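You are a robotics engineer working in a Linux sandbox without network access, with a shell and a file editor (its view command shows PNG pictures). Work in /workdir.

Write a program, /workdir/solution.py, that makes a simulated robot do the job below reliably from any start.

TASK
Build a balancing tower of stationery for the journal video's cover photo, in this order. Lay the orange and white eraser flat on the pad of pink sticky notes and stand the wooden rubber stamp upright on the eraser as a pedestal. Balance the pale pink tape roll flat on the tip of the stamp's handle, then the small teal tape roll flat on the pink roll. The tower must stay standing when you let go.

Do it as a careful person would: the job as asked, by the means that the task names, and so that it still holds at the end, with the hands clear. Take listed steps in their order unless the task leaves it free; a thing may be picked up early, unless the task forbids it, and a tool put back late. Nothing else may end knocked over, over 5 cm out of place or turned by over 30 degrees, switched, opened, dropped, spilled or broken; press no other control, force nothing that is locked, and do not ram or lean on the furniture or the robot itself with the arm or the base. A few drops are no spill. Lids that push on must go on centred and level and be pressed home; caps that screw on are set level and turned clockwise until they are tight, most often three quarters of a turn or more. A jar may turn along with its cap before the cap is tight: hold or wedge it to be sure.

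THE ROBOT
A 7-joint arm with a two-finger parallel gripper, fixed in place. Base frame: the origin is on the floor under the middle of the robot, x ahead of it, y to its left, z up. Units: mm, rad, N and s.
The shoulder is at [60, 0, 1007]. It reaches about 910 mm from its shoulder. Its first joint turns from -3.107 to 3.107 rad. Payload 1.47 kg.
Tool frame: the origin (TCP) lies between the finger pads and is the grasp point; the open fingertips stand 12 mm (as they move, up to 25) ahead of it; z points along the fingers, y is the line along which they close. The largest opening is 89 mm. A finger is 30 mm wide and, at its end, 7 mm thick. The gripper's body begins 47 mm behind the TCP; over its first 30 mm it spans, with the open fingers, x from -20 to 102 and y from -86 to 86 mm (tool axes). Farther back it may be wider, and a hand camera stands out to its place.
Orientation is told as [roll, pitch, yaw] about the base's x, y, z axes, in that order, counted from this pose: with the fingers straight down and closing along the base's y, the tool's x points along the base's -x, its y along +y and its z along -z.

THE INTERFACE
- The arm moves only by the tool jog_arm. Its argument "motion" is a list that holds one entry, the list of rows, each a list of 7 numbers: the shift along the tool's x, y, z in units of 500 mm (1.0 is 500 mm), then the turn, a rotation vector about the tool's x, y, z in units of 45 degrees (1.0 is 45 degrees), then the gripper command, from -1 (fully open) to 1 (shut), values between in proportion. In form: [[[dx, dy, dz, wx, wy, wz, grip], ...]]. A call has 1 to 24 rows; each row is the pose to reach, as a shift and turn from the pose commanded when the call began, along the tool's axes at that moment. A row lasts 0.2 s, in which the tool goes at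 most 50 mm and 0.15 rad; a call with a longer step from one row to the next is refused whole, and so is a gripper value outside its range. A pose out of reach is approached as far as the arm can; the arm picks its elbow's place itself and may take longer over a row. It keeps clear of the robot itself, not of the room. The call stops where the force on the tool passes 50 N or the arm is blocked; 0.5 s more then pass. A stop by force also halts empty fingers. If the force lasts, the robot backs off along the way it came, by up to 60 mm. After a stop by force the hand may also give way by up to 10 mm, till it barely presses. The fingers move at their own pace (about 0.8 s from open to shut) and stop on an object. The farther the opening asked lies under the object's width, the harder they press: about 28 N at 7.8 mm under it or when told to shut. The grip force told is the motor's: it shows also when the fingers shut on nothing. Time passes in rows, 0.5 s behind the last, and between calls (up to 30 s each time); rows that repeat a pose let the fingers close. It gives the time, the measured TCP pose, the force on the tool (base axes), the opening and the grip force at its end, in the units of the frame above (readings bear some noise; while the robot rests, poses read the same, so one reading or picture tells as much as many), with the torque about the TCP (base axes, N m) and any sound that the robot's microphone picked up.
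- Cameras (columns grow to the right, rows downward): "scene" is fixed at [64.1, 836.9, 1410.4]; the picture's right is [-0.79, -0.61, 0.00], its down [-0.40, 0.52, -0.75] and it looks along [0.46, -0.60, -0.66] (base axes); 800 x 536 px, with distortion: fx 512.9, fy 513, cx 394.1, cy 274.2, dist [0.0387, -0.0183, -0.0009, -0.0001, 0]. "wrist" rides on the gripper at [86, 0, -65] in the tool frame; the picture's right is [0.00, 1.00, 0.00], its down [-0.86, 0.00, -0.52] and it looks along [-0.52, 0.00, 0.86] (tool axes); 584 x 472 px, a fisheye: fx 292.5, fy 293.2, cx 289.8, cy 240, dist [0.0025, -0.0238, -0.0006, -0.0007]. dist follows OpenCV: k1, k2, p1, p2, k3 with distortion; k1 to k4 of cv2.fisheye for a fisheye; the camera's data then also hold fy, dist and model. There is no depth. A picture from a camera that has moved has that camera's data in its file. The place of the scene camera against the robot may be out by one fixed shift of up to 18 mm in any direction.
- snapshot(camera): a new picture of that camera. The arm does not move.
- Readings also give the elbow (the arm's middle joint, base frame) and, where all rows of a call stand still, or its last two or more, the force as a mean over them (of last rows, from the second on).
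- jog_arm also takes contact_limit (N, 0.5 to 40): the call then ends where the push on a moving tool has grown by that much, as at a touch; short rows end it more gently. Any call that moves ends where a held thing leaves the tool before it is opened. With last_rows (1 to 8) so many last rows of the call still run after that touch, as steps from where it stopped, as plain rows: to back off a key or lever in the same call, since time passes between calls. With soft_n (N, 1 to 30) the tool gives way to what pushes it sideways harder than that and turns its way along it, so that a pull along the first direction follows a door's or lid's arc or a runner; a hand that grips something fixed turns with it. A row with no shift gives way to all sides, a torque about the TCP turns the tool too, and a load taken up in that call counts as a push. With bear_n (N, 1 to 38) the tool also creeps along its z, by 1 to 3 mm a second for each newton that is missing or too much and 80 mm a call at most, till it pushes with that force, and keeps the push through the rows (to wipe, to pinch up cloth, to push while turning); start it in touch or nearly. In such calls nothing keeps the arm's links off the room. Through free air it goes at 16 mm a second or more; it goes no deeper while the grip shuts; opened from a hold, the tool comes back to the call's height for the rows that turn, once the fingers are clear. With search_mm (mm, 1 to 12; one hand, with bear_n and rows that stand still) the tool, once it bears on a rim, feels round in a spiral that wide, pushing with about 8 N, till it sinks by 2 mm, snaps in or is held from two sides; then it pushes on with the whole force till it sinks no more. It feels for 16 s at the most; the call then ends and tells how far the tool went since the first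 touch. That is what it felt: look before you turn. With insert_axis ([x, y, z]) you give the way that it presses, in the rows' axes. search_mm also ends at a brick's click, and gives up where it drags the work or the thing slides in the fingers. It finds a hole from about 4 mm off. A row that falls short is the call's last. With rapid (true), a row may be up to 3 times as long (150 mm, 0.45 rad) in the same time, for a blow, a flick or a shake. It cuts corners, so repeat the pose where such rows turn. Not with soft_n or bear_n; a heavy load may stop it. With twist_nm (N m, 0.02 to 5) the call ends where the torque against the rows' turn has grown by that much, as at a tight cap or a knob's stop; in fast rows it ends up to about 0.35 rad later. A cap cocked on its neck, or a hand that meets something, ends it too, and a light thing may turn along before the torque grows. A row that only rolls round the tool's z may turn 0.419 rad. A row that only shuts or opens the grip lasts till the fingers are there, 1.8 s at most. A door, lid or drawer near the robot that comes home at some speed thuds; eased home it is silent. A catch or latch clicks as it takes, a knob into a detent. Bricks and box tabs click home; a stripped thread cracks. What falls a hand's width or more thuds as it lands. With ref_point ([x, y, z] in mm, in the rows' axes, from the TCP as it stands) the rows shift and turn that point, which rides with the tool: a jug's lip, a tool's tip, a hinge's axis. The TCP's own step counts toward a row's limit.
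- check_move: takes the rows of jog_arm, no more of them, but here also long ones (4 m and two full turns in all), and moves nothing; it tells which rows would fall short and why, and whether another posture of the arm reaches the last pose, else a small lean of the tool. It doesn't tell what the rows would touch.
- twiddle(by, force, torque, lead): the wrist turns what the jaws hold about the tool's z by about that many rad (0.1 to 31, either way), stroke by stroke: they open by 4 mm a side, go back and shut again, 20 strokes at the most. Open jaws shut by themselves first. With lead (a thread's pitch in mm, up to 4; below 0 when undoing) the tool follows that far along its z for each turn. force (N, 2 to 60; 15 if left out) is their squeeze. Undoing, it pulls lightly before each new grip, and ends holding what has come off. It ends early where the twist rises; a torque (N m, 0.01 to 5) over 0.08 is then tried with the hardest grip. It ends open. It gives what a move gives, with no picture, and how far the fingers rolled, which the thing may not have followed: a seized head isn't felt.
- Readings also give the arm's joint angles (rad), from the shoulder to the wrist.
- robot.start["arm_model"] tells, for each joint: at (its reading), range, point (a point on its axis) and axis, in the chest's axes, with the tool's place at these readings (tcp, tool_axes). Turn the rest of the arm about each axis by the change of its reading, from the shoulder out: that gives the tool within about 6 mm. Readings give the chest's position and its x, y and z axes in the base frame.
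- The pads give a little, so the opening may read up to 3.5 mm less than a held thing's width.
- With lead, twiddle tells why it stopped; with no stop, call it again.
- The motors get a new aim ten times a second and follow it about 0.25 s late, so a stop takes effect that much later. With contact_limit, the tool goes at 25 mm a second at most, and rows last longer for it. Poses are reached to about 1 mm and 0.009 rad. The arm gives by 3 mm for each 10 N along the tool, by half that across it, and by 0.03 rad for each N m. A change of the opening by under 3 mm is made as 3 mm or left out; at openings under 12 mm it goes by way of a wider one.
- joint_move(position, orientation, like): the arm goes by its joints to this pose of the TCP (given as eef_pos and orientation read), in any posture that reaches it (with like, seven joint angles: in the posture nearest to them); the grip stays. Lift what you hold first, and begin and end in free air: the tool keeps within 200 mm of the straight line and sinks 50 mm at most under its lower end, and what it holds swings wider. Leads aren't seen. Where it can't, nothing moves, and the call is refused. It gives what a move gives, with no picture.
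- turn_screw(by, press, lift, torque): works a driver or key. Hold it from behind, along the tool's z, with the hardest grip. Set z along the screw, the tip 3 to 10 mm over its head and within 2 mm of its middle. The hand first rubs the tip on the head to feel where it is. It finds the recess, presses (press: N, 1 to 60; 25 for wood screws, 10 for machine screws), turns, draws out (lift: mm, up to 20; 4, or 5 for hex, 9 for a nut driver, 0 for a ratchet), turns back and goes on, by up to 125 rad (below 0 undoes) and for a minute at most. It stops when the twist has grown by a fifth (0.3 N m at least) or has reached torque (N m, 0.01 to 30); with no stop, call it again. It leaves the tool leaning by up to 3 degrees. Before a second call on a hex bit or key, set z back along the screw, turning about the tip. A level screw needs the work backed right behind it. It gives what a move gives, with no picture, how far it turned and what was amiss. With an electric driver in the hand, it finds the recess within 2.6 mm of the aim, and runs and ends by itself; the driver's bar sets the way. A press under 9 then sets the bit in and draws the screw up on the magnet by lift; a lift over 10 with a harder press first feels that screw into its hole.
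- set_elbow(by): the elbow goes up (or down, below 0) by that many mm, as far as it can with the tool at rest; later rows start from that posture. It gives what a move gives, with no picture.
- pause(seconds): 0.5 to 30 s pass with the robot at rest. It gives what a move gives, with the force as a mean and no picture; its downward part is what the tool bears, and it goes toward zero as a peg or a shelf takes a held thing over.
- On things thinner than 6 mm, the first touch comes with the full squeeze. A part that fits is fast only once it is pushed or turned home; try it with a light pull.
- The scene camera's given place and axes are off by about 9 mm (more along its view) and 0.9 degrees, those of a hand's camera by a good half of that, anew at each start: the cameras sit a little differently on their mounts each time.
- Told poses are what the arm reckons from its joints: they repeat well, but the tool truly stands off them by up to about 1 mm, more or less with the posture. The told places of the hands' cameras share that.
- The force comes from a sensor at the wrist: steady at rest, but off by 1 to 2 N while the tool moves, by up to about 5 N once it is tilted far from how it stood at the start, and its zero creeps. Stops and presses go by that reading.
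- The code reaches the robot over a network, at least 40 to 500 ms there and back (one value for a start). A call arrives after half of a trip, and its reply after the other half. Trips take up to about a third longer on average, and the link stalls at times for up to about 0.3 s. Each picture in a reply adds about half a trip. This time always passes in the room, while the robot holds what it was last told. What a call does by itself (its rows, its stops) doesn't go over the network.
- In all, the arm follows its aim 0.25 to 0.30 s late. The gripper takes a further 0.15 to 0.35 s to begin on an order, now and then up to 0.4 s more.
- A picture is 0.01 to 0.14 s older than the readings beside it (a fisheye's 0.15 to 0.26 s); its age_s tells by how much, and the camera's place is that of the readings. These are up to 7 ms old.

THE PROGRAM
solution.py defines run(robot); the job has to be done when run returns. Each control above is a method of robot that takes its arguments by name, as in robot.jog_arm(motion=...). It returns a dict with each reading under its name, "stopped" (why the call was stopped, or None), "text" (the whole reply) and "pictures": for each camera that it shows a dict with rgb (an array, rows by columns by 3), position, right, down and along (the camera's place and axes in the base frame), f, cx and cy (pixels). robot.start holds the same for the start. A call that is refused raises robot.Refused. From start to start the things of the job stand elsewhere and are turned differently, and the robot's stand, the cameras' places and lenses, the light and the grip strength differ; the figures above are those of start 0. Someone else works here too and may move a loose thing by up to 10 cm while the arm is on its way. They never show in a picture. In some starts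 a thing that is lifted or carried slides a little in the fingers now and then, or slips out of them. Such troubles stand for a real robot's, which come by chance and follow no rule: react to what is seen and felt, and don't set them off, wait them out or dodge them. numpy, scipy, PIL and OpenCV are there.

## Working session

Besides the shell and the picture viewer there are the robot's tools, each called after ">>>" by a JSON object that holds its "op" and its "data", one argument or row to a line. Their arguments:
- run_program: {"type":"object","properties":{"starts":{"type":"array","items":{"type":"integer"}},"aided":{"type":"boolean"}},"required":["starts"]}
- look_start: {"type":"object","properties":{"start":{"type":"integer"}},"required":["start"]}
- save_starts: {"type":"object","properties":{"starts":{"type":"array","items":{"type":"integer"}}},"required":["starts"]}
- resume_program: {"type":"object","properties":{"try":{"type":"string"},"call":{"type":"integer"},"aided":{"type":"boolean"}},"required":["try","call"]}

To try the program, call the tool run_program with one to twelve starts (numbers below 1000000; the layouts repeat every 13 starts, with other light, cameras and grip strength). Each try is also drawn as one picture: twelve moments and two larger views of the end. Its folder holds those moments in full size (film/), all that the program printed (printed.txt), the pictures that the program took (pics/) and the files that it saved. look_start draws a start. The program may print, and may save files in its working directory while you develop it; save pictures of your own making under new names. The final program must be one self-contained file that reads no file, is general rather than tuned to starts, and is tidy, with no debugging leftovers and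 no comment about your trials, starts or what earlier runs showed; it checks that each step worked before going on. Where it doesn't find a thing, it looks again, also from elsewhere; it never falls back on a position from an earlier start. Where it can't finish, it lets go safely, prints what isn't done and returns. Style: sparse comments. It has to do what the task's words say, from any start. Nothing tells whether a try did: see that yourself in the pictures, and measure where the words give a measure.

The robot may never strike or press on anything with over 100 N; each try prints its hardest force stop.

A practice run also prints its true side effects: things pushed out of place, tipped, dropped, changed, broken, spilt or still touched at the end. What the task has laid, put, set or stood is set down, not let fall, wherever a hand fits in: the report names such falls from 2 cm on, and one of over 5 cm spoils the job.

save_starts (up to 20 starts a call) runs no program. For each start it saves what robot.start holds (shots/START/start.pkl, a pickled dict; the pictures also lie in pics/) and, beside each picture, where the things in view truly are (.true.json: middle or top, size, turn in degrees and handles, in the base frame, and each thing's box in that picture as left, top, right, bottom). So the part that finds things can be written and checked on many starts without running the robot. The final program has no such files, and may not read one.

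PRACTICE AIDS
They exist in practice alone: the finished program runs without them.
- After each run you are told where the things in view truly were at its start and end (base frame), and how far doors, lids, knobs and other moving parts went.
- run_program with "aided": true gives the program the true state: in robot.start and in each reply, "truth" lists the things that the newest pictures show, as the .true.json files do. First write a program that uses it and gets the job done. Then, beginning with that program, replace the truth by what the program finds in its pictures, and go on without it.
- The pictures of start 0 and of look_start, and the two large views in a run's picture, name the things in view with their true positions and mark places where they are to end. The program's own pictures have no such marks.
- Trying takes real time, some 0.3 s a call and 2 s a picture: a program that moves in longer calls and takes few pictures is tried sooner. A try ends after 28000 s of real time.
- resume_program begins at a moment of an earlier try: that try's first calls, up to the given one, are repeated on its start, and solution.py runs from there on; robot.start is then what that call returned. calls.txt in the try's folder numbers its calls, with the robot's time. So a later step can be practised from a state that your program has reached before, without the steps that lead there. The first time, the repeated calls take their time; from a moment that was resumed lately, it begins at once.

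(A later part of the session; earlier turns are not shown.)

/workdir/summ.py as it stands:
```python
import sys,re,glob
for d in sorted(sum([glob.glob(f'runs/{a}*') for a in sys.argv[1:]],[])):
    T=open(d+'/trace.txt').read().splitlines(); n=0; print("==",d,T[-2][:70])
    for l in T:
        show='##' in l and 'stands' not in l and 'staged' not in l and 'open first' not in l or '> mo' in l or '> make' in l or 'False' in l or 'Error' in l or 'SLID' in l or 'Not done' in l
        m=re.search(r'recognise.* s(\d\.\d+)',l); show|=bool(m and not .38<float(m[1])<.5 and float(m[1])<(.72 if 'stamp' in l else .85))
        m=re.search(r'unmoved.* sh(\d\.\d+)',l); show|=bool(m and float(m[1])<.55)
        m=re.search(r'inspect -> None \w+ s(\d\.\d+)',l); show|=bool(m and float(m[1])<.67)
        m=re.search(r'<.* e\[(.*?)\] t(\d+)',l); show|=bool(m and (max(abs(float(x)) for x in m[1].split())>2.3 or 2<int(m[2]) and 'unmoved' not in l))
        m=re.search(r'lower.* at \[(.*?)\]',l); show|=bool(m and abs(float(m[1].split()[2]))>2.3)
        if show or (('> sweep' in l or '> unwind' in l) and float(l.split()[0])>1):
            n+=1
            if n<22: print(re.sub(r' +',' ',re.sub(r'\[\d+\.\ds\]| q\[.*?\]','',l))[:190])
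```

```bash
cd /workdir && python3 summ.py 010; grep -h -B1 " lower" runs/010*/trace.txt | grep -o "err\[[^]]*\]\|at \[[^]]*\]" | paste - - - -
```

```text
== runs/010_start32  349.8 ## The tower stands.
 66.1 feel [576.6 36.6 772.8] y-82 t180.0 25 5 -> False err[ 0.9 0.7 -1.1] 
 69.9 ## CHAOS eraser f
 77.3 ## Beginning the step anew: the held thing slipped out of the fingers.
 91.1 recognise eraser [544.8 242.5 782.1] -> [547.5 213.3 756.3] y177 t0.0 s0.81 <eraser e[-0.5 0.3 0.3] t0> 
 100.2 feel [547.5 213.3 777.8] y-3 t180.0 25 5 -> False err[-0.1 0.1 0.7] 
 112.4 feel [428. 337.1 794.5] y39 t180.0 20 3 -> False err[-0.1 -0. 0.5] 
 152.8 feel [355.5 264. 815.1] y22 t180.0 25 5 -> False err[-0.8 0. -0.3] 
 164.1 feel [427.6 336.7 844.2] y39 t180.0 20 3 -> False err[-0.1 -0.2 -0.2] 
 202.4 feel [637.9 100.7 777. ] y9 t180.0 25 5 -> False err[ 0.1 -0.4 -0.6] 
 206.5 ## CHAOS pink s
 210.0 ## Beginning the step anew: the held thing slipped out of the fingers.
 232.7 feel [612.5 167.8 777. ] y10 t180.0 25 5 -> False err[-0.2 -0.2 0.1] 
 239.9 ## Beginning the step anew: the held thing slipped out of the fingers.
 265.4 feel [458.6 172. 777. ] y17 t180.0 25 5 -> False err[-0.2 0.2 0. ] 
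 278.8 feel [428.5 337.6 876.7] y38 t180.0 20 3 -> False err[-0.8 -0.3 -0.1] 
 314.4 feel [239.4 552.5 777. ] y80 t180.0 25 5 -> False err[-0.3 -0.9 -0.2] 
 331.0 feel [429.3 337.2 891.7] y50 t180.0 20 3 -> False err[-0.3 -0.6 0.2] 
== runs/010_start38  381.5 ## The tower stands.
 57.2 feel [596. 244.4 772. ] y93 t180.0 25 5 -> False err[ 0.3 -1.2 0.5] 
 60.6 ## CHAOS eraser f
 63.8 ## Beginning the step anew: the held thing slipped out of the fingers.
 82.0 feel [527.6 376.8 777. ] y52 t180.0 25 5 -> False err[0.2 0.1 0.3] 
 95.3 feel [312.1 613.4 794.1] y96 t180.0 20 3 -> False err[-0. -0.2 -0. ] 
 130.7 feel [452.5 246.3 814.4] y112 t180.0 25 5 -> False err[-0.5 0.1 -0.1] 
 137.1 ## Beginning the step anew: the held thing slipped out of the fingers.
 164.2 feel [402.3 353.5 814.4] y98 t180.0 25 5 -> False err[-0.1 -0.4 -0.3] 
 175.1 feel [312. 613.1 843.5] y96 t180.0 20 3 -> False err[ 0.4 -0.1 -0.3] 
 206.0 unmoved pink v38 -> False d[-0.8 -2.7 -0. ] n79 sh0.15 ag0.00 <washi e[-31.5 -52.7 -0.6] t0> 
 206.0 ## Beginning the step anew: the pink roll is no longer where it was.
 230.8 feel [542.9 235.4 776.2] y31 t180.0 25 5 -> False err[ 0.4 0.8 -0.5] 
 234.2 ## CHAOS pink s
 259.6 recognise pink [468.5 400.6 853.2] -> [497.5 383.4 767.1] y62 t90.0 s0.87 <washi e[ 0.5 -0.6 -0.9] t90> 
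 259.6 > move_aside pink
 269.0 feel [505.6 379.1 782.9] y-28 t150.0 25 5 -> False err[ 0.2 -0.1 -0.5] 
 278.7 feel [490.6 385.3 787.3] y-15 t150.0 20 3 -> False err[ 0.2 -0.1 -0.3] 
 289.2 > unwind 749.395207744958 0
 299.8 recognise pink [498.7 383.3 765. ] -> [491.2 384.8 756.9] y-5 t0.0 s0.95 <washi e[ 0.2 -0.2 -0.6] t180> 
 308.9 feel [491.2 384.8 776.2] y40 t180.0 25 5 -> False err[-0.9 -0.7 -0.3] 
 319.1 follow_slide v53 -> None hold [ 0.9 0. 19.5] y45 t180.0 now [-0.7 0.1 0.5] sh0.88 w34.4 <washi e[ 0.7 -0.5 -0.9] t180> 
err[-0.1 -0.   0.5]	at [0.2 0.1 0.2]	err[-0.1 -0.2 -0.2]	at [-0.2  0.7 -0.3]
err[-0.8 -0.3 -0.1]	at [0.7 0.7 0.6]	err[-0.3 -0.6  0.2]	at [-0.4  0.5  0.2]
err[-0.  -0.2 -0. ]	at [ 0.2 -0.2  0.2]	err[ 0.4 -0.1 -0.3]	at [ 0.6 -0.  -0.7]
err[ 0.2 -0.1 -0.3]	at [0.  0.2 0.3]	err[ 0.5 -0.1 -0.1]	at [-0.5  0.1  0.4]
err[ 0.3 -0.5 -0.3]	at [-0.1  0.4 -0.1]		
```

```bash
cd /workdir && ls && cat build.sh && wc -l src/*.py
```

```text
base_aided.py
build.sh
cal.pkl
cal.py
col.py
col2.py
dev.py
ed.py
geo.py
m.py
pics
runs
sheet.py
shots
solution.py
src
start0
summ.py
t.py
t1.py
t2.py
t3.py
t4.py
t5.py
v
#!/bin/bash
cd /workdir; cat src/{head,arm,view,things,map,plan,job}.py > solution.py
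for f in "$@"; do cat src/$f.py >> solution.py; done
python3 -c "import solution" && wc -l solution.py
   81 src/aided.py
  162 src/arm.py
   25 src/chaos.py
   63 src/devtail.py
   92 src/head.py
  400 src/job.py
   91 src/map.py
  119 src/plan.py
  303 src/things.py
  213 src/view.py
 1549 total
```

```bash
cd /workdir && cat src/head.py src/arm.py src/view.py
```

```text
"""Stack eraser, stamp, pink roll and teal roll on the pad of sticky notes."""
from collections import Counter, namedtuple
from functools import cached_property, lru_cache, partial
from itertools import product

import cv2
import numpy as np
from scipy import ndimage, optimize
from scipy.spatial import ConvexHull
from scipy.spatial.transform import Rotation

UP = np.array([0.0, 0.0, 1.0])
DOWN = np.diag([-1.0, 1.0, -1.0])
FULL_OPEN = 89.0
deg = np.radians


class Trouble(Exception):
    """A step went wrong and has to be begun anew."""


class Stuck(Exception):
    """The job cannot go on."""


# ---------------------------------------------------------------- geometry

def turn(vector):
    return cv2.Rodrigues(np.array(vector, float))[0]


def rotvec(matrix):
    return Rotation.from_matrix(matrix).as_rotvec()


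def wrap(angle):
    return (angle + np.pi) % (2 * np.pi) - np.pi


def unit(v):
    return v / np.maximum(np.linalg.norm(v, axis=-1, keepdims=True), 1e-9)


def heading(v):
    return np.arctan2(v[1], v[0])


def level(angle):
    return np.array([np.cos(angle), np.sin(angle), 0.0])


def apart(a, b):
    return float(np.hypot(a[0] - b[0], a[1] - b[1]))


class Pose:
    def __init__(self, p=(0, 0, 0), R=None):
        self.p = np.array(p, float)
        self.R = np.eye(3) if R is None else R

    def __matmul__(self, other):
        return Pose(self.p + self.R @ other.p, self.R @ other.R)

    def __call__(self, points):
        return np.asarray(points, float) @ self.R.T + self.p

    def inverse(self):
        return Pose(-self.R.T @ self.p, self.R.T)

    def shifted(self, shift):
        return Pose(self.p + shift, self.R)

    @property
    def tilt(self):
        return float(np.arccos(np.clip(self.R[2, 2], -1, 1)))


def tool_pose(reply):
    return Pose(reply["eef_pos"], Rotation.from_euler("xyz", reply["orientation"]).as_matrix() @ DOWN)


def split(R):
    """A tool orientation as a lean (level rotation vector) and a yaw."""
    axis = np.cross(-UP, R[:, 2])
    lean = unit(axis) * np.arctan2(np.linalg.norm(axis), -R[2, 2])
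    return lean, heading(-(turn(-lean) @ R)[:, 0])


def join(lean, yaw):
    return turn(lean) @ turn(UP * yaw) @ DOWN


# ---------------------------------------------------------------- the arm

class Arm:
    """Moves the tool. Its twist is its yaw against the bearing from the shoulder, 0 at mid-range of the wrist."""

    def __init__(self, robot):
        self.robot = robot
        self.reply = robot.start
        self.aim = tool_pose(self.reply)
        self.opening = FULL_OPEN
        self.held_width = None
        self.cramped = False
        self.failed = []
        model = robot.start["arm_model"]
        joint, axis = np.array(model["point"]), np.array(model["axis"])[6]
        self.shoulder = joint[0] + robot.start["chest position"]
        self.upper, self.lower = np.linalg.norm(joint[3] - joint[0]), np.linalg.norm(joint[5] - joint[3])
        self.crook = np.arccos(abs(unit(joint[5] - joint[3]) @ model["axis"][4]))
        hand = np.array(model["tcp"]) - joint[5]
        self.hand_length = hand @ axis
        self.hand_offset = np.linalg.norm(hand - self.hand_length * axis)
        self.twist = self.twist_of(self.aim)

    @property
    def pose(self):
        return tool_pose(self.reply)

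    def bearing(self, p):
        return heading(p - self.shoulder)

    def twist_of(self, pose):
        return wrap(split(pose.R)[1] - self.bearing(pose.p) + np.pi)

    def upright(self, p, twist, pitch=0.0):
        return Pose(p, join(np.zeros(3), self.bearing(p) + twist - np.pi) @ turn([0, pitch, 0]))

    def wrist(self, pose):
        axis = pose.R[:, 2]
        way = pose.p - self.shoulder
        return pose.p - self.hand_length * axis - self.hand_offset * unit(way - (way @ axis) * axis)

    def slack(self, pose):
        """How far the arm is from full stretch at this pose."""
        return self.upper + self.lower - np.linalg.norm(self.wrist(pose) - self.shoulder)

    def within_reach(self, pose):
        """The pose, leaning outward as much as it takes to reach it."""
        step = turn(np.cross(-UP, level(self.bearing(pose.p))) * deg(1))
        for _ in range(45):
            if self.slack(pose) > 12:
                break
            pose = Pose(pose.p, step @ pose.R)
        return pose

    def forearm(self, pose):
        """The forearm's direction with the elbow up."""
        way = self.wrist(pose) - self.shoulder
        span = np.linalg.norm(way)
        bend = np.arccos((self.lower ** 2 + span ** 2 - self.upper ** 2) / (2 * self.lower * span))
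        dip = bend + self.crook - np.arcsin(way[2] / span)
        return np.cos(dip) * level(heading(way)) - np.sin(dip) * UP

    def strain(self, pose):
        """A cost for holding the tool so: small unless the wrist nears its limits, infinite out of reach."""
        if self.slack(pose) < 10 or apart(self.wrist(pose), self.shoulder) < 190:
            return np.inf
        forearm = self.forearm(pose) @ pose.R
        twist = np.degrees(max(abs(self.twist_of(pose)), abs(heading(forearm))))
        bend = np.degrees(np.arccos(min(forearm[2], 1)))
        if twist > 174:
            return np.inf
        failures = sum(np.linalg.norm(pose.p - f.p) < 70 and np.trace(pose.R.T @ f.R) > 2.85 for f in self.failed)
        return 0.2 * (twist / 90) ** 2 + max(twist - 150, 0) / 10 + max(25 - bend, 0) / 10 + 1.5 * failures

    def line(self, a, b):
        """Close-set poses from a to b that never wind the wrist past its stop."""
        (lean_a, _), (lean_b, _) = split(a.R), split(b.R)
        twist = self.twist + wrap(self.twist_of(a) - self.twist) if a is self.aim else self.twist_of(a)
        spin = self.twist_of(b) - twist
        if abs(twist + wrap(spin)) < deg(185):
            spin = wrap(spin)
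        count = max(np.linalg.norm(b.p - a.p) / 10, np.hypot(spin, np.linalg.norm(lean_b - lean_a)) / 0.08)
        poses = [a]
        for share in np.linspace(0, 1, int(count) + 2)[1:]:
            p = a.p + share * (b.p - a.p)
            yaw = self.bearing(p) + twist + share * spin - np.pi
            poses.append(Pose(p, join(lean_a + share * (lean_b - lean_a), yaw)))
        return poses

    def send(self, poses, **options):
        back = self.aim.inverse()
        grip = float(np.clip(1 - 2 * self.opening / FULL_OPEN, -1, 1))
        steps = [back @ pose for pose in poses]
        rows = [(s.p / 500).tolist() + (rotvec(s.R) / deg(45)).tolist() + [grip] for s in steps]
        self.reply = self.robot.jog_arm(motion=[rows], **options)
        stopped = self.reply["stopped"]
        miss = self.pose.inverse() @ poses[-1]
        short = not stopped and (np.linalg.norm(miss.p) > 6 or np.linalg.norm(rotvec(miss.R)) > 0.06)
        self.aim = self.pose if stopped or short else poses[-1]
        self.twist += wrap(self.twist_of(self.aim) - self.twist)
        if self.held_width and self.reply["width"] < self.opening + 1.5 and self.reply["gripper_force"] < 3:
            self.held_width = None
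            raise Trouble("the held thing slipped out of the fingers")
        if short:
            self.cramped = True
            self.failed.append(poses[-1])
            raise Trouble("the arm fell short of a pose")
        return stopped

    def follow(self, path, speed, rest=0, **options):
        """Runs along close-set poses with an eased start and end; gives the reason if it was stopped."""
        steps = [a.inverse() @ b for a, b in zip(path, path[1:])]
        turns = [rotvec(step.R) for step in steps]
        rows = [max(np.linalg.norm(s.p) / (0.2 * speed), np.linalg.norm(w) / 0.13, 1e-6) for s, w in zip(steps, turns)]
        clock = np.r_[0, np.cumsum(rows)]
        pace = np.convolve(np.ones(int(np.ceil(clock[-1]))), np.ones(3 if speed > 30 else 1))
        poses = []
        for at in np.interp(clock[-1] * pace.cumsum() / pace.sum(), clock, np.arange(len(path))):
            k = min(int(at), len(steps) - 1)
            poses.append(path[k] @ Pose((at - k) * steps[k].p, turn((at - k) * turns[k])))
        poses += [path[-1]] * rest
        for chunk in np.array_split(np.arange(len(poses)), int(np.ceil(len(poses) / 20))):
            stopped = self.send([poses[k] for k in chunk], **options)
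            if stopped:
                return stopped
        return None

    def feel(self, goal, speed, force):
        """Goes straight toward the goal; tells whether it touched something on the way."""
        return bool(self.follow(self.line(self.aim, goal), speed, contact_limit=force))

    def go(self, goal, speed=200.0, rest=0):
        self.run(self.line(self.aim, goal), speed, rest)

    def run(self, path, speed=200.0, rest=0):
        stopped = self.follow(path, speed, rest)
        if stopped:
            raise Trouble(stopped)

    def fingers(self, opening, rows=1):
        self.opening = min(opening, FULL_OPEN)
        self.send([self.aim] * rows)

    def wound_up(self):
        angles = self.reply["joint angles"]
        return self.cramped or max(abs(angles[0] - self.bearing(self.aim.p)), abs(angles[2])) > 1.1

    def unfold(self, pose):
        """Goes to the pose with the elbow up and the wrist unwound."""
        angles = Rotation.from_matrix(pose.R @ DOWN).as_euler("xyz")
        like = [self.bearing(pose.p), 0.2, 0, 1.7, 0, 1.2, -self.twist_of(pose)]
        self.cramped = False
        try:
            self.reply = self.robot.joint_move(position=pose.p.tolist(), orientation=angles.tolist(),
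                                               like=[float(q) for q in like])
        except self.robot.Refused:
            self.go(pose)
            return
        self.aim = self.pose
        self.twist = self.twist_of(self.aim)


# ---------------------------------------------------------------- pictures

def fingertip(opening):
    """How far the fingertips stand ahead of the TCP."""
    return np.interp(opening, [0, 22, 35, 50, 70, 89], [25, 24.6, 23.8, 22, 18, 12])


def hand_boxes(opening):
    """The hand as boxes (low and high corner) in the tool frame; the fingers come first."""
    w, tip = opening / 2, fingertip(opening)
    finger = [(15, w, w + 8, tip - 22, tip), (15, w, w + 16, tip - 50, tip - 20), (13, w, w + 42, -95, tip - 48)]
    boxes = [[(-x, min(s * a, s * b), lo), (x, max(s * a, s * b), hi)] for x, a, b, lo, hi in finger for s in (1, -1)]
    boxes += [[(-22, -55, -80), (22, 55, -47)], [(-62, -58, -260), (45, 58, -77)], [(45, -22, -140), (106, 22, -47)]]
    return np.array(boxes, float)


def corners(low, high):
    return np.array([(x, y, z) for x in (low[0], high[0]) for y in (low[1], high[1]) for z in (low[2], high[2])], float)


def sample(image, pixels):
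    grid = np.asarray(pixels, np.float32).reshape(-1, 2)
    padded = np.vstack([grid, np.zeros((256 - len(grid) % 256, 2), np.float32)]).reshape(-1, 256, 2)
    values = cv2.remap(image, padded, None, cv2.INTER_LINEAR, borderMode=cv2.BORDER_CONSTANT)
    return values.reshape(-1, *image.shape[2:])[:len(grid)].reshape(np.shape(pixels)[:-1] + image.shape[2:])


def ramp(x, zero, one):
    return np.clip((x - zero) / (one - zero), 0, 1)


def colour_maps(rgb, clear):
    """How much each pixel looks like each material, judged against the desk's own colour."""
    soft = cv2.GaussianBlur(rgb, (0, 0), 0.9)
    hue, saturation, value = cv2.split(cv2.cvtColor(soft / 255, cv2.COLOR_RGB2HSV))
    red, green, blue = cv2.split(np.log(soft + 4))
    yellow, warm, magenta = green - blue, red - green, 0.6 * red + 0.4 * blue - green
    woody = (clear > 0) & (hue > 20) & (hue < 60) & (saturation > 0.3) & (value > 0.15) & (value < 0.95)
    plain = woody & (magenta < -0.02)
    plain = plain if plain.sum() > 2000 else clear > 0
    hue = (hue - np.median(hue[plain]) + 180) % 360 - 180
    yellow = yellow / max(np.median(yellow[plain]), 0.3)
    warm = warm - np.median(warm[plain])
    white = ramp(yellow, 0.7, 0.4) * ramp(magenta, 0.15, 0.08)
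    glare = ramp(soft.min(axis=2), 205, 235)
    orange = ramp(warm, 0.17, 0.3) * ramp(yellow, 0.45, 0.7)
    return {
        "desk": ramp(hue, -8, -5) * ramp(hue, 32, 24) * ramp(yellow, 0.4, 0.55),
        "pink": np.maximum(ramp(yellow, 0.55, 0.3) * ramp(magenta, 0.01, 0.08), 0.55 * glare),
        "teal": np.maximum(ramp(warm, -0.16, -0.26) * ramp(magenta, -0.02, -0.06), 0.55 * glare),
        "wood": ramp(hue, -2.5, -7) * ramp(yellow, 0.3, 0.55) * (1 - orange),
        "orange": orange,
        "white": white * ramp(warm, -0.1, -0.2),
        "eraser": np.maximum(orange, white),
    }


def camera_pose(picture):
    axes = np.array([picture["right"], picture["down"], picture["along"]]).T
    return Pose(picture["position"], Rotation.from_matrix(axes).as_matrix())


class View:
    """One picture with its camera; a wrist picture also has the tool's pose."""

    def __init__(self, picture, tool=None, opening=FULL_OPEN, mount=None):
        self.rgb = np.asarray(picture["rgb"], np.float32)
        self.focal = np.array([picture["f"], picture.get("fy", picture["f"])])
        self.centre = np.array([picture["cx"], picture["cy"]])
        self.fisheye = picture.get("model") == "fisheye"
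        dist = list(picture.get("dist", [0, 0]))
        self.bend = np.poly1d((dist if self.fisheye else dist[:2])[::-1] + [1])
        self.tool = tool
        self.pose = tool @ mount if mount else camera_pose(picture)
        self.clear = self.unhidden(opening)

    @cached_property
    def colours(self):
        return colour_maps(self.rgb, self.clear)

    @cached_property
    def smooth(self):
        return cv2.GaussianBlur(self.rgb, (0, 0), 0.7)

    def unhidden(self, opening):
        rows, columns = np.indices(self.rgb.shape[:2])
        clear = np.ones(rows.shape, np.uint8)
        if self.fisheye:
            clear[np.hypot(columns - self.centre[0], rows - self.centre[1]) > 1.04 * self.focal[0]] = 0
        if self.tool:
            for low, high in hand_boxes(opening)[:6]:
                outline = cv2.convexHull(self.project(self.tool(corners(low, high))).round().astype(np.int32))
                cv2.fillConvexPoly(clear, outline, 0)
            clear[int(self.project(self.tool([0, 0, -40]))[1]):] = 0
        return cv2.erode(clear, np.ones((5, 5), np.uint8), borderValue=0).astype(np.float32)

    def local(self, points):
        return (points - self.pose.p) @ self.pose.R

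    def project(self, points):
        q = self.local(points)
        off = np.maximum(np.hypot(q[..., 0], q[..., 1]), 1e-9)
        r = np.arctan2(off, q[..., 2]) if self.fisheye else off / np.maximum(q[..., 2], 1e-6)
        r = np.minimum(r, 1.5)
        return q[..., :2] * (r * self.bend(r * r) / off)[..., None] * self.focal + self.centre

    def sights(self, pixels):
        """Unit rays in the camera's axes."""
        q = (np.asarray(pixels, float) - self.centre) / self.focal
        r = bent = np.linalg.norm(q, axis=-1, keepdims=True)
        for _ in range(8):
            r = bent / self.bend(r * r)
        angle = r if self.fisheye else np.arctan(r)
        return np.concatenate([unit(q) * np.sin(angle), np.cos(angle)], axis=-1)

    def on_plane(self, pixels, z):
        rays = self.sights(pixels) @ self.pose.R.T
        return self.pose.p + rays * (z - self.pose.p[2]) / np.minimum(rays[..., 2:], -1e-3)

    def sees(self, points):
        return sample(self.clear, self.project(points)) > 0.99

    def scale(self, point):
        """Pixels per mm at the point."""
        return self.focal[0] / np.linalg.norm(point - self.pose.p)


def plane_grid(centre, half, step, z):
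    x, y = np.meshgrid(*[np.arange(c - half, c + half, step) for c in centre[:2]])
    return np.dstack([x, y, np.full(x.shape, float(z))])


def rough_desk(views, shoulder):
    """The height at which two far-apart views agree best, and the bearing of the desk's part within reach."""
    best = (-1.0, 0.0, 0.0)
    for z in np.arange(shoulder[2] - 520, min(view.pose.p[2] for view in views) - 120, 8.0):
        grid = plane_grid(shoulder, 1100, 8.0, z)
        both = views[0].sees(grid) & views[1].sees(grid)
        maps = [sample(cv2.merge([v.colours[c] for c in ("desk", "pink", "eraser")]), v.project(grid)) for v in views]
        a, b = ((cv2.GaussianBlur(m, (0, 0), 2) - cv2.GaussianBlur(m, (0, 0), 12))[both] for m in maps)
        match = (a * b).sum() / np.sqrt((a * a).sum() * (b * b).sum() + 1e3)
        if match > best[0]:
            way = (grid - shoulder)[..., :2]
            reachable = (np.linalg.norm(way, axis=2) < 760) & (np.maximum(*maps)[..., 0] > 0.9)
            best = (match, z, heading(way[reachable].sum(axis=0)))
    return best[1:]


def landmarks(view, z):
    """Pixels and descriptors of distinct spots, found in the picture as it would look from straight above."""
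    step = 1.25
    grid = plane_grid(view.tool.p, 420, step, z)
    pixels = view.project(grid)
    steep = np.linalg.norm(grid - view.pose.p, axis=2) < 2 * (view.pose.p[2] - z)
    mask = cv2.erode(((sample(view.clear, pixels) > 0.99) & steep).astype(np.uint8), np.ones((21, 21), np.uint8))
    grey = np.log(sample(view.rgb, pixels).mean(axis=2) + 12)
    detail = cv2.GaussianBlur(grey, (0, 0), 1.0) - cv2.GaussianBlur(grey, (0, 0), 10)
    image = (128 + 127 * np.tanh(3 * detail)).astype(np.uint8)
    sift = cv2.SIFT_create(1500, contrastThreshold=0.012, enable_precise_upscale=True)
    spots = list({spot.pt: spot for spot in sift.detect(image, mask)}.values())
    for spot in spots:
        spot.angle = 0
    spots, marks = sift.compute(image, spots)
    if len(spots) < 2:
        return None
    return view.project(grid[0, 0] + step * np.array([[*spot.pt, 0] for spot in spots])), marks


def calibrate(views, z):
    """The wrist camera's true pose on the tool and the desk's height, from overlapping pictures."""
    found = [landmarks(view, z) for view in views]
    pairs, sights = [], []
    for i, j in zip(*np.triu_indices(len(views), 1)):
        if found[i] and found[j]:
            for best, second in cv2.BFMatcher().knnMatch(found[i][1], found[j][1], k=2):
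                if best.distance < 0.72 * second.distance:
                    pairs.append((i, j))
                    sights.append((found[i][0][best.queryIdx], found[j][0][best.trainIdx]))
    if len(pairs) < 60:
        raise Trouble("the pictures of the desk do not match up")
    pairs, sights = np.array(pairs), views[0].sights(sights)
    told = views[0].tool.inverse() @ views[0].pose

    def mount(x):
        return Pose(told.p + x[:3], turn(x[3:6]) @ told.R)

    def crossings(x):
        slop = x[6:].reshape(-1, 6)
        cameras = [v.tool @ Pose(s[:3], turn(s[3:])) @ mount(x) for v, s in zip(views, slop)]
        origin = np.array([c.p for c in cameras])[pairs]
        rays = np.einsum("nkij,nkj->nki", np.array([c.R for c in cameras])[pairs], sights)
        base, normal = origin[:, 1] - origin[:, 0], np.cross(rays[:, 0], rays[:, 1])
        sides = np.cross(base[:, None], rays)
        miss = views[0].focal[0] * (base * normal).sum(1) / np.sqrt((sides ** 2).sum((1, 2)))
        depth = (sides[:, 1] * normal).sum(1) / np.maximum((normal ** 2).sum(1), 1e-9)
        return miss, origin[:, 0, 2] + depth * rays[:, 0, 2], np.linalg.norm(normal, axis=1)

    spread = np.r_[[5.0] * 3, [0.01] * 3, np.tile([0.2] * 3 + [0.001] * 3, len(views))]
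    x = np.zeros(len(spread))
    for gate in (14, 5, 2.5, 1.8):
        keep = np.abs(crossings(x)[0]) < gate
        x = optimize.least_squares(lambda x: np.r_[crossings(x)[0][keep] / (0.4 * gate), x / spread], x,
                                   x_scale=spread, loss="soft_l1", f_scale=1.5, max_nfev=8).x
    miss, height, parallax = crossings(x)
    height = height[(np.abs(miss) < 1.5) & (parallax > 0.35) & (np.abs(height - z) < 200)]
    if len(height) < 25:
        raise Trouble("the desk's top is not seen")
    support = np.exp(-0.5 * (height - height[:, None]) ** 2).sum(1)
    lowest = height[support > 0.25 * support.max()].min()
    top = height[(support * (height < lowest + 3)).argmax()]
    return mount(x), float(np.median(height[np.abs(height - top) < 2.5]))
```

```bash
cd /workdir && cat src/job.py
```

```text
# ---------------------------------------------------------------- the job

# Height of a layer's middle over the desk, how far off centre it may sit, its yaws against the layer below,
# how far back and up from its place the hand stands to see that layer, and the slant allowed for a roll.
Layer = namedtuple("Layer", "key height play yaws standoff slant", defaults=[None] * 4)
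TOWER = [Layer("pad", 5),
         Layer("eraser", 16, 10, (0, 90, 180, 270), (0, 25)),
         Layer("stamp", 61, 6, (0, 180), (75, 16)),
         Layer("pink", 100, 4.5, YAWS, (0, 35), 6),
         Layer("teal", 115, 4.5, YAWS, (0, 35), 9)]
SWEEP = [(0, 160, 0), (0, 90, 0), (-22, 90, 30), (6, 90, 30), (0, 0, 0), (0, -90, 0), (-6, -90, 30), (22, -90, 30)]
LIKELY, CERTAIN, CLEAR = 0.3, 0.57, 0.7
MOST_SETBACKS = 25


class Job:
    def __init__(self, robot):
        self.robot = robot
        self.arm = Arm(robot)
        self.mount = self.desk = None
        self.bearing = 0.0
        self.where = {}
        self.views = []
        self.built = self.rounds = 0
        self.picks = Counter()
        self.held = self.grasp = self.hold = None

    def others(self, key):
        return [(THINGS[k], pose) for k, pose in self.where.items() if k != key]

    def planner(self, key):
        return Planner(self.arm, self.desk, THINGS.get(key), self.others(key))

    def travel(self, goal, rest=2):
        path = self.planner(self.held).route(self.arm.within_reach(goal), self.held and self.hold)
        self.arm.run(path, 100 if self.held else 200, rest)

    def rise(self, z, speed=100):
        arm = self.arm
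        if arm.aim.p[2] < z:
            arm.go(arm.within_reach(arm.aim.shifted(UP * (z - arm.aim.p[2]))), speed)

    # ------------------------------------------------------------ looking

    def snap(self):
        if self.held:
            self.where[self.held] = self.arm.pose @ self.hold
        picture = self.robot.snapshot(camera="wrist")["pictures"]["wrist"]
        return View(picture, self.arm.pose, self.arm.reply["width"], self.mount)

    def scene(self):
        return View(self.robot.snapshot(camera="scene")["pictures"]["scene"])

    def over_desk(self, z, side=0.0, radius=560):
        return (self.arm.shoulder + radius * level(self.bearing + deg(side))) * [1, 1, 0] + z * UP

    def unwind(self, z, twist):
        self.rise(z + 280, 200)
        self.arm.unfold(self.arm.upright(self.over_desk(z + 260, radius=520), deg(twist)))

    def sweep(self, z, radius=560, fan=1.0):
        """Pictures of the whole desk, whose top is at z."""
        arm, views = self.arm, []
        self.unwind(z, SWEEP[0][1])
        arm.opening = FULL_OPEN
        for side, twist, pitch in SWEEP:
            pose = arm.upright(self.over_desk(z + 220, fan * side, radius), deg(twist), deg(pitch))
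            arm.go(arm.within_reach(pose), rest=2)
            views.append(self.snap())
        return views

    def leads(self, key, views, fallen):
        found = search(THINGS[key], views, self.desk.z, self.over_desk(0), 620, fallen, self.others(key))
        return [pose for pose, score in found if score > LIKELY and 250 < apart(pose.p, self.arm.shoulder) < 860
                and self.desk.at(self.desk.inland, pose.p) > -150]

    def survey(self):
        z, self.bearing = rough_desk([self.scene(), self.snap()], self.arm.shoulder)
        views = self.sweep(z)
        self.mount, z = calibrate(views, z)
        for view in views:
            view.pose = view.tool @ self.mount
        self.desk = Desk(views, z, self.over_desk(z))
        for key in THINGS:
            self.where.update((key, pose) for pose in self.leads(key, views, False)[:1])
        self.desk.leave_out(self.others(None))

    def recognise(self, key, spot):
        """The best sighting of the thing near the spot in the latest views, however it lies."""
        thing, others, z = THINGS[key], self.others(key), self.desk.z
        found = search(thing, self.views, z, spot, 140, True, others)
        if key == "pad" and key in self.where:
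            found.append(sighting(thing, self.where[key], self.views, LYING, others))
        elif "pad" in self.where and apart(spot, self.where["pad"].p) < 170:
            seats = {layer.height - depth_below(THINGS[layer.key], FLAT) for layer in TOWER if layer.key in ("eraser", key)}
            for seat in seats:
                found += search(thing, self.views, z + seat, self.where["pad"].p, 50, True, others)
        rivals = [rival for rival in THINGS.values() if rival is not thing and rival.solids is thing.solids]
        found = [s for s in found if all(score(rival, s.pose, self.views, others) < s.score for rival in rivals)]
        best = max(found, key=lambda s: s.score, default=Sighting(None, 0))
        for spread in (RAISED, LOOSE):
            if 0 < best.score < 0.75:
                freer = sighting(thing, best.pose, self.views, spread, others)
                change = best.pose.inverse() @ freer.pose
                if freer.score > best.score + 0.1 and (np.linalg.norm(change.p) > 3 or change.tilt > deg(7)):
                    best = freer
        return best

    def look_at(self, spot, thorough):
        """Takes views from over the spot: two, or three from all round and never twice the same."""
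        arm = self.arm
        if thorough:
            self.rounds += 1
            twists = np.copysign(1, arm.twist) * deg([115, 0, -115]) + deg(35) * np.sin(2.4 * self.rounds)
        else:
            twists = np.clip(arm.twist, -deg(120), deg(120)) - np.copysign(deg([0, 80]), arm.twist)
        top = self.planner(self.held).known[self.desk.distance(spot) < 130].max(initial=25 if self.held else 75)
        self.views = []
        for twist in twists:
            self.travel(arm.upright(np.r_[spot[:2], self.desk.z + top + 55], twist))
            self.views.append(self.snap())

    def look_closely(self, key, spot):
        thorough = False
        for _ in range(4):
            self.look_at(spot, thorough)
            pose, certainty = self.recognise(key, spot)
            centred = certainty > LIKELY and apart(pose.p, spot) < 50
            if centred and certainty > (CERTAIN if thorough else CLEAR):
                self.where[key] = pose
                return True
            if thorough and (centred or certainty <= LIKELY):
                break
            spot = pose.p if certainty > LIKELY else spot
            thorough = certainty <= CLEAR
        return False

    def locate(self, key):
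        """Finds the thing where it was last seen, or else anywhere on the desk."""
        if key in self.where and self.look_closely(key, self.where[key].p):
            return
        self.where.pop(key, None)
        if self.held:
            raise Trouble(f"the {THINGS[key].name} is out of sight")
        for radius, fan in ((560, 1.3), (460, 2.0), (640, 1.6)):
            leads = self.leads(key, self.sweep(self.desk.z, radius, fan), True)[:3]
            leads += self.leads(key, [self.scene()], True)[:1]
            if any(self.look_closely(key, lead.p) for lead in leads):
                return
        raise Stuck(f"the {THINGS[key].name} is nowhere to be seen")

    def keep_track(self, key):
        """Notes what has changed around the thing in the latest views."""
        spot = self.where[key].p
        for other, pose in list(self.where.items()):
            stacked = self.built and other in [layer.key for layer in TOWER[:self.built + 1]]
            if other != key and not stacked and apart(pose.p, spot) < 220:
                seen = [agreement(THINGS[other], pose, view, self.others(other)) for view in self.views]
                if max((s for s in seen if s is not None), default=1) < CERTAIN:
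                    found = self.recognise(other, pose.p)
                    if found.score > 0.42:
                        self.where[other] = found.pose
        self.desk.refresh(self.views, spot, self.others(None))

    def unmoved(self, key, view):
        thing, pose, others = THINGS[key], self.where[key], self.others(key)
        seen = fit(thing, pose, [view], LYING, others)
        line = outline(thing, seen, view, others)
        return len(line.points) < 12 or (apart(seen.p, pose.p) < 3.5 and sharpness(thing, view, line) > 0.4)

    def top_layer(self):
        """The top layer's pose if the latest views show it in its place, or else None."""
        layer, below = TOWER[self.built], self.where[TOWER[self.built - 1].key]
        thing, others, views = THINGS[layer.key], self.others(layer.key), self.views
        height = self.desk.z + layer.height
        found = search(thing, views, height - depth_below(thing, FLAT), below.p, 40, False, others)
        expected = Pose(np.r_[below.p[:2], height], turn(UP * heading(self.where[layer.key].R[:, 0])))
        starts = [expected] + [s.pose for s in found[:1]]
        pose, certainty = max((sighting(thing, p, views, RAISED, others) for p in starts), key=lambda s: s.score)
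        if certainty < CERTAIN or abs(pose.p[2] - height) > 4.5 or apart(pose.p, below.p) > layer.play:
            return None
        return fit(thing, Pose(np.r_[pose.p[:2], height], pose.R), views, LYING, others)

    def inspect(self):
        """Checks that the top layer is in its place, and counts it as not done if it isn't."""
        before = self.where["pad"].p
        self.locate("pad")
        if not self.built:
            return
        shift = self.where["pad"].p - before
        if np.linalg.norm(shift) > 3:
            self.where.update((layer.key, self.where[layer.key].shifted(shift)) for layer in TOWER[1:self.built + 1])
        layer = TOWER[self.built]
        key, thing = layer.key, THINGS[layer.key]
        pose = self.top_layer()
        if not pose:
            self.look_at(self.where["pad"].p, True)
            pose = self.top_layer()
        if not pose:
            self.built -= 1
            raise Trouble(f"the {thing.name} is not in its place")
        self.where[key] = pose
        if layer.slant and not self.held:
            pose = fit(thing, pose, self.views, LOOSE, self.others(key))
            if pose.tilt > deg(layer.slant + self.picks[key]):
                self.where[key] = pose
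                self.built -= 1
                self.move_aside(key)
                self.inspect()
                raise Trouble(f"the {thing.name} sat aslant")

    # ------------------------------------------------------------ handling

    def follow_slide(self, view):
        """Corrects the hold where the view shows that the thing has moved in the fingers."""
        thing, expected = THINGS[self.held], view.tool @ self.hold
        best, least = expected, 0.5
        for sunk in (0, 7, 14):
            pose = fit(thing, expected.shifted(-sunk * UP), [view], HELD, axes=view.tool.R)
            clarity = sharpness(thing, view, outline(thing, pose, view))
            if clarity > least:
                best, least = pose, clarity + 0.1
        slide = expected.inverse() @ best
        marks = np.array([thing.handle, -thing.handle])
        across = np.linalg.norm(view.project(best(marks)) - view.project(expected(marks)), axis=1) / view.scale(best.p)
        if across.max() > 1.8 or np.linalg.norm(slide.p) > 4.5 or np.linalg.norm(rotvec(slide.R)) > deg(7):
            self.hold, self.where[self.held] = view.tool.inverse() @ best, best

    def pick(self, key, grasp):
        arm, thing = self.arm, THINGS[key]
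        self.grasp = grasp
        arm.fingers(grasp.opening)
        goal = self.where[key] @ grasp.hold.inverse()
        self.travel(goal.shifted(45 * UP))
        if not self.unmoved(key, self.snap()):
            raise Trouble(f"the {thing.name} is no longer where it was")
        if arm.feel(goal, 25, 5):
            arm.failed.append(goal)
            raise Trouble(f"the hand touched something on its way to the {thing.name}")
        arm.fingers(grasp.opening)
        if not self.unmoved(key, self.snap()):
            raise Trouble(f"the {thing.name} is no longer where it was")
        arm.fingers(grasp.width - 8, 3)
        if abs(arm.reply["width"] - grasp.width) > 3.5 or arm.reply["gripper_force"] < 5:
            raise Trouble(f"the fingers missed the {thing.name}")
        arm.held_width = arm.reply["width"]
        self.picks[key] += 1
        self.held, self.hold = key, grasp.hold.shifted(arm.pose.inverse()(goal.p) * [1, 0, 1])

    def lower(self, goal):
        """Brings the held thing down at the tool pose; tells whether it came to bear."""
        arm = self.arm
        arm.go(arm.within_reach(goal.shifted(UP * max(arm.aim.p[2] - goal.p[2], 12))), 80)
        if arm.feel(goal.shifted(7 * UP), 20, 3):
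            return True
        goal = goal.shifted((arm.aim(self.hold.p) - arm.pose(self.hold.p)) * [1, 1, 0])
        return bool(arm.follow([arm.aim, goal.shifted(4 * UP), goal.shifted(-5 * UP)], 3, contact_limit=1.5))

    def let_go(self):
        arm = self.arm
        if self.held:
            self.where[self.held] = arm.pose @ self.hold
        self.held = arm.held_width = None
        if self.grasp:
            arm.fingers(self.grasp.opening, 2)
            self.rise(arm.aim.p[2] + 40, 50)
            self.rise(self.desk.z + 130)
            self.grasp = None
            arm.fingers(FULL_OPEN)

    def put_aside(self, spot=None):
        """Sets the held thing upright on a free spot of the desk."""
        planner = self.planner(self.held)
        spot = planner.free_spot(self.arm.aim.p) if spot is None else spot
        _, goal = planner.release(planner.parkings(spot, self.hold), self.grasp.opening, self.arm.twist)
        self.travel(goal.shifted(25 * UP))
        self.lower(goal)
        self.let_go()

    def move_aside(self, key):
        """Takes a located thing to a free spot, where there is a way to grasp it."""
        planner, pose = self.planner(key), self.where[key]
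        spot = planner.free_spot(pose.p)
        either_way = deg(60) < pose.tilt < deg(120) and not THINGS[key].handle.any()
        for way in (pose, pose @ TURNED_OVER) if either_way else (pose,):
            grasp = planner.grasp(way, partial(planner.parkings, spot))
            if grasp:
                self.where[key] = way
                self.pick(key, grasp)
                self.put_aside(spot)
                return True
        return False

    def make_room(self, key):
        """Moves the nearest of the job's things, or else the tower's top layer, out of the hand's way."""
        spot = self.where[key].p
        near = [layer.key for layer in TOWER[max(self.built, 1):]
                if layer.key != key and layer.key in self.where and apart(self.where[layer.key].p, spot) < 120]
        for other in sorted(near, key=lambda k: (k == TOWER[self.built].key, apart(self.where[k].p, spot))):
            self.locate(other)
            if self.move_aside(other):
                self.built -= other == TOWER[self.built].key
                break
        raise Trouble(f"the hand could not get at the {THINGS[key].name}")

    def placings(self, hold):
        """The tool poses that put the next layer in its place."""
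        layer, below = TOWER[self.built + 1], self.where[TOWER[self.built].key]
        middle, back = np.r_[below.p[:2], self.desk.z + layer.height], hold.inverse()
        return [Pose(middle, turn(UP * (heading(below.R[:, 0]) + deg(yaw)))) @ back for yaw in layer.yaws]

    def best_placing(self):
        cost, goal = self.planner(self.held).release(self.placings(self.hold), self.grasp.opening, self.arm.twist)
        if cost == np.inf:
            raise Trouble(f"the {THINGS[self.held].name} cannot be set down as it is held")
        return goal

    def stack(self):
        arm, layer, below = self.arm, TOWER[self.built + 1], TOWER[self.built].key
        for _ in range(4):
            goal = self.best_placing()
            self.travel(goal.shifted(layer.standoff[1] * UP - layer.standoff[0] * level(heading(goal.R[:, 0]))))
            view = self.snap()
            self.follow_slide(view)
            if not self.unmoved(below, view):
                self.inspect()
                continue
            goal = self.best_placing()
            target = goal @ self.hold
            bears = self.lower(goal)
            arm.fingers(arm.opening)
            view = self.snap()
            self.follow_slide(view)
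            miss = self.where[layer.key].p - target.p
            if bears and np.hypot(*miss[:2]) < 0.6 * layer.play and abs(miss[2]) < layer.play:
                self.let_go()
                self.built += 1
                self.inspect()
                return
            self.rise(arm.aim.p[2] + 20, 40)
        raise Trouble(f"the {THINGS[layer.key].name} did not come to rest in its place")

    def advance(self):
        """Adds the next layer, or rights its thing if that has fallen over."""
        if not self.desk:
            self.survey()
        if self.held and self.arm.held_width:
            self.put_aside()
        self.let_go()
        if self.arm.wound_up():
            self.unwind(self.desk.z, 0)
        if "pad" not in self.where:
            self.locate("pad")
        key = TOWER[self.built + 1].key
        self.locate(key)
        self.keep_track(key)
        if key == "eraser" and 0 < self.picks[key] < 9:
            self.where[key] = lettered_side_up(self.where[key], self.views)
        grasp = self.where[key].tilt < deg(7) and self.planner(key).grasp(self.where[key], self.placings)
        if grasp:
            self.pick(key, grasp)
            self.stack()
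        elif self.move_aside(key):
            raise Trouble(f"the {THINGS[key].name} had to be set upright in the open first")
        else:
            self.make_room(key)

    def build(self):
        setbacks = 0
        while self.built < len(TOWER) - 1:
            try:
                self.advance()
            except (Trouble, self.robot.Refused) as trouble:
                print(f"Beginning the step anew: {trouble}.")
                setbacks += 1
                if setbacks > MOST_SETBACKS:
                    raise Stuck("too many steps went wrong") from trouble

    def withdraw(self):
        for _ in range(3):
            try:
                if self.held and self.arm.held_width:
                    self.put_aside()
                self.let_go()
                if self.desk:
                    self.rise(self.desk.z + 260)
                return
            except (Trouble, self.robot.Refused) as trouble:
                print(f"While withdrawing: {trouble}.")


def run(robot):
    job = Job(robot)
    try:
        job.build()
        print("The tower stands.")
    except Stuck as reason:
        missing = ", ".join(THINGS[layer.key].name for layer in TOWER[job.built + 1:])
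        print(f"Not done, as {reason}. Not on the tower: {missing}.")
    job.withdraw()
```

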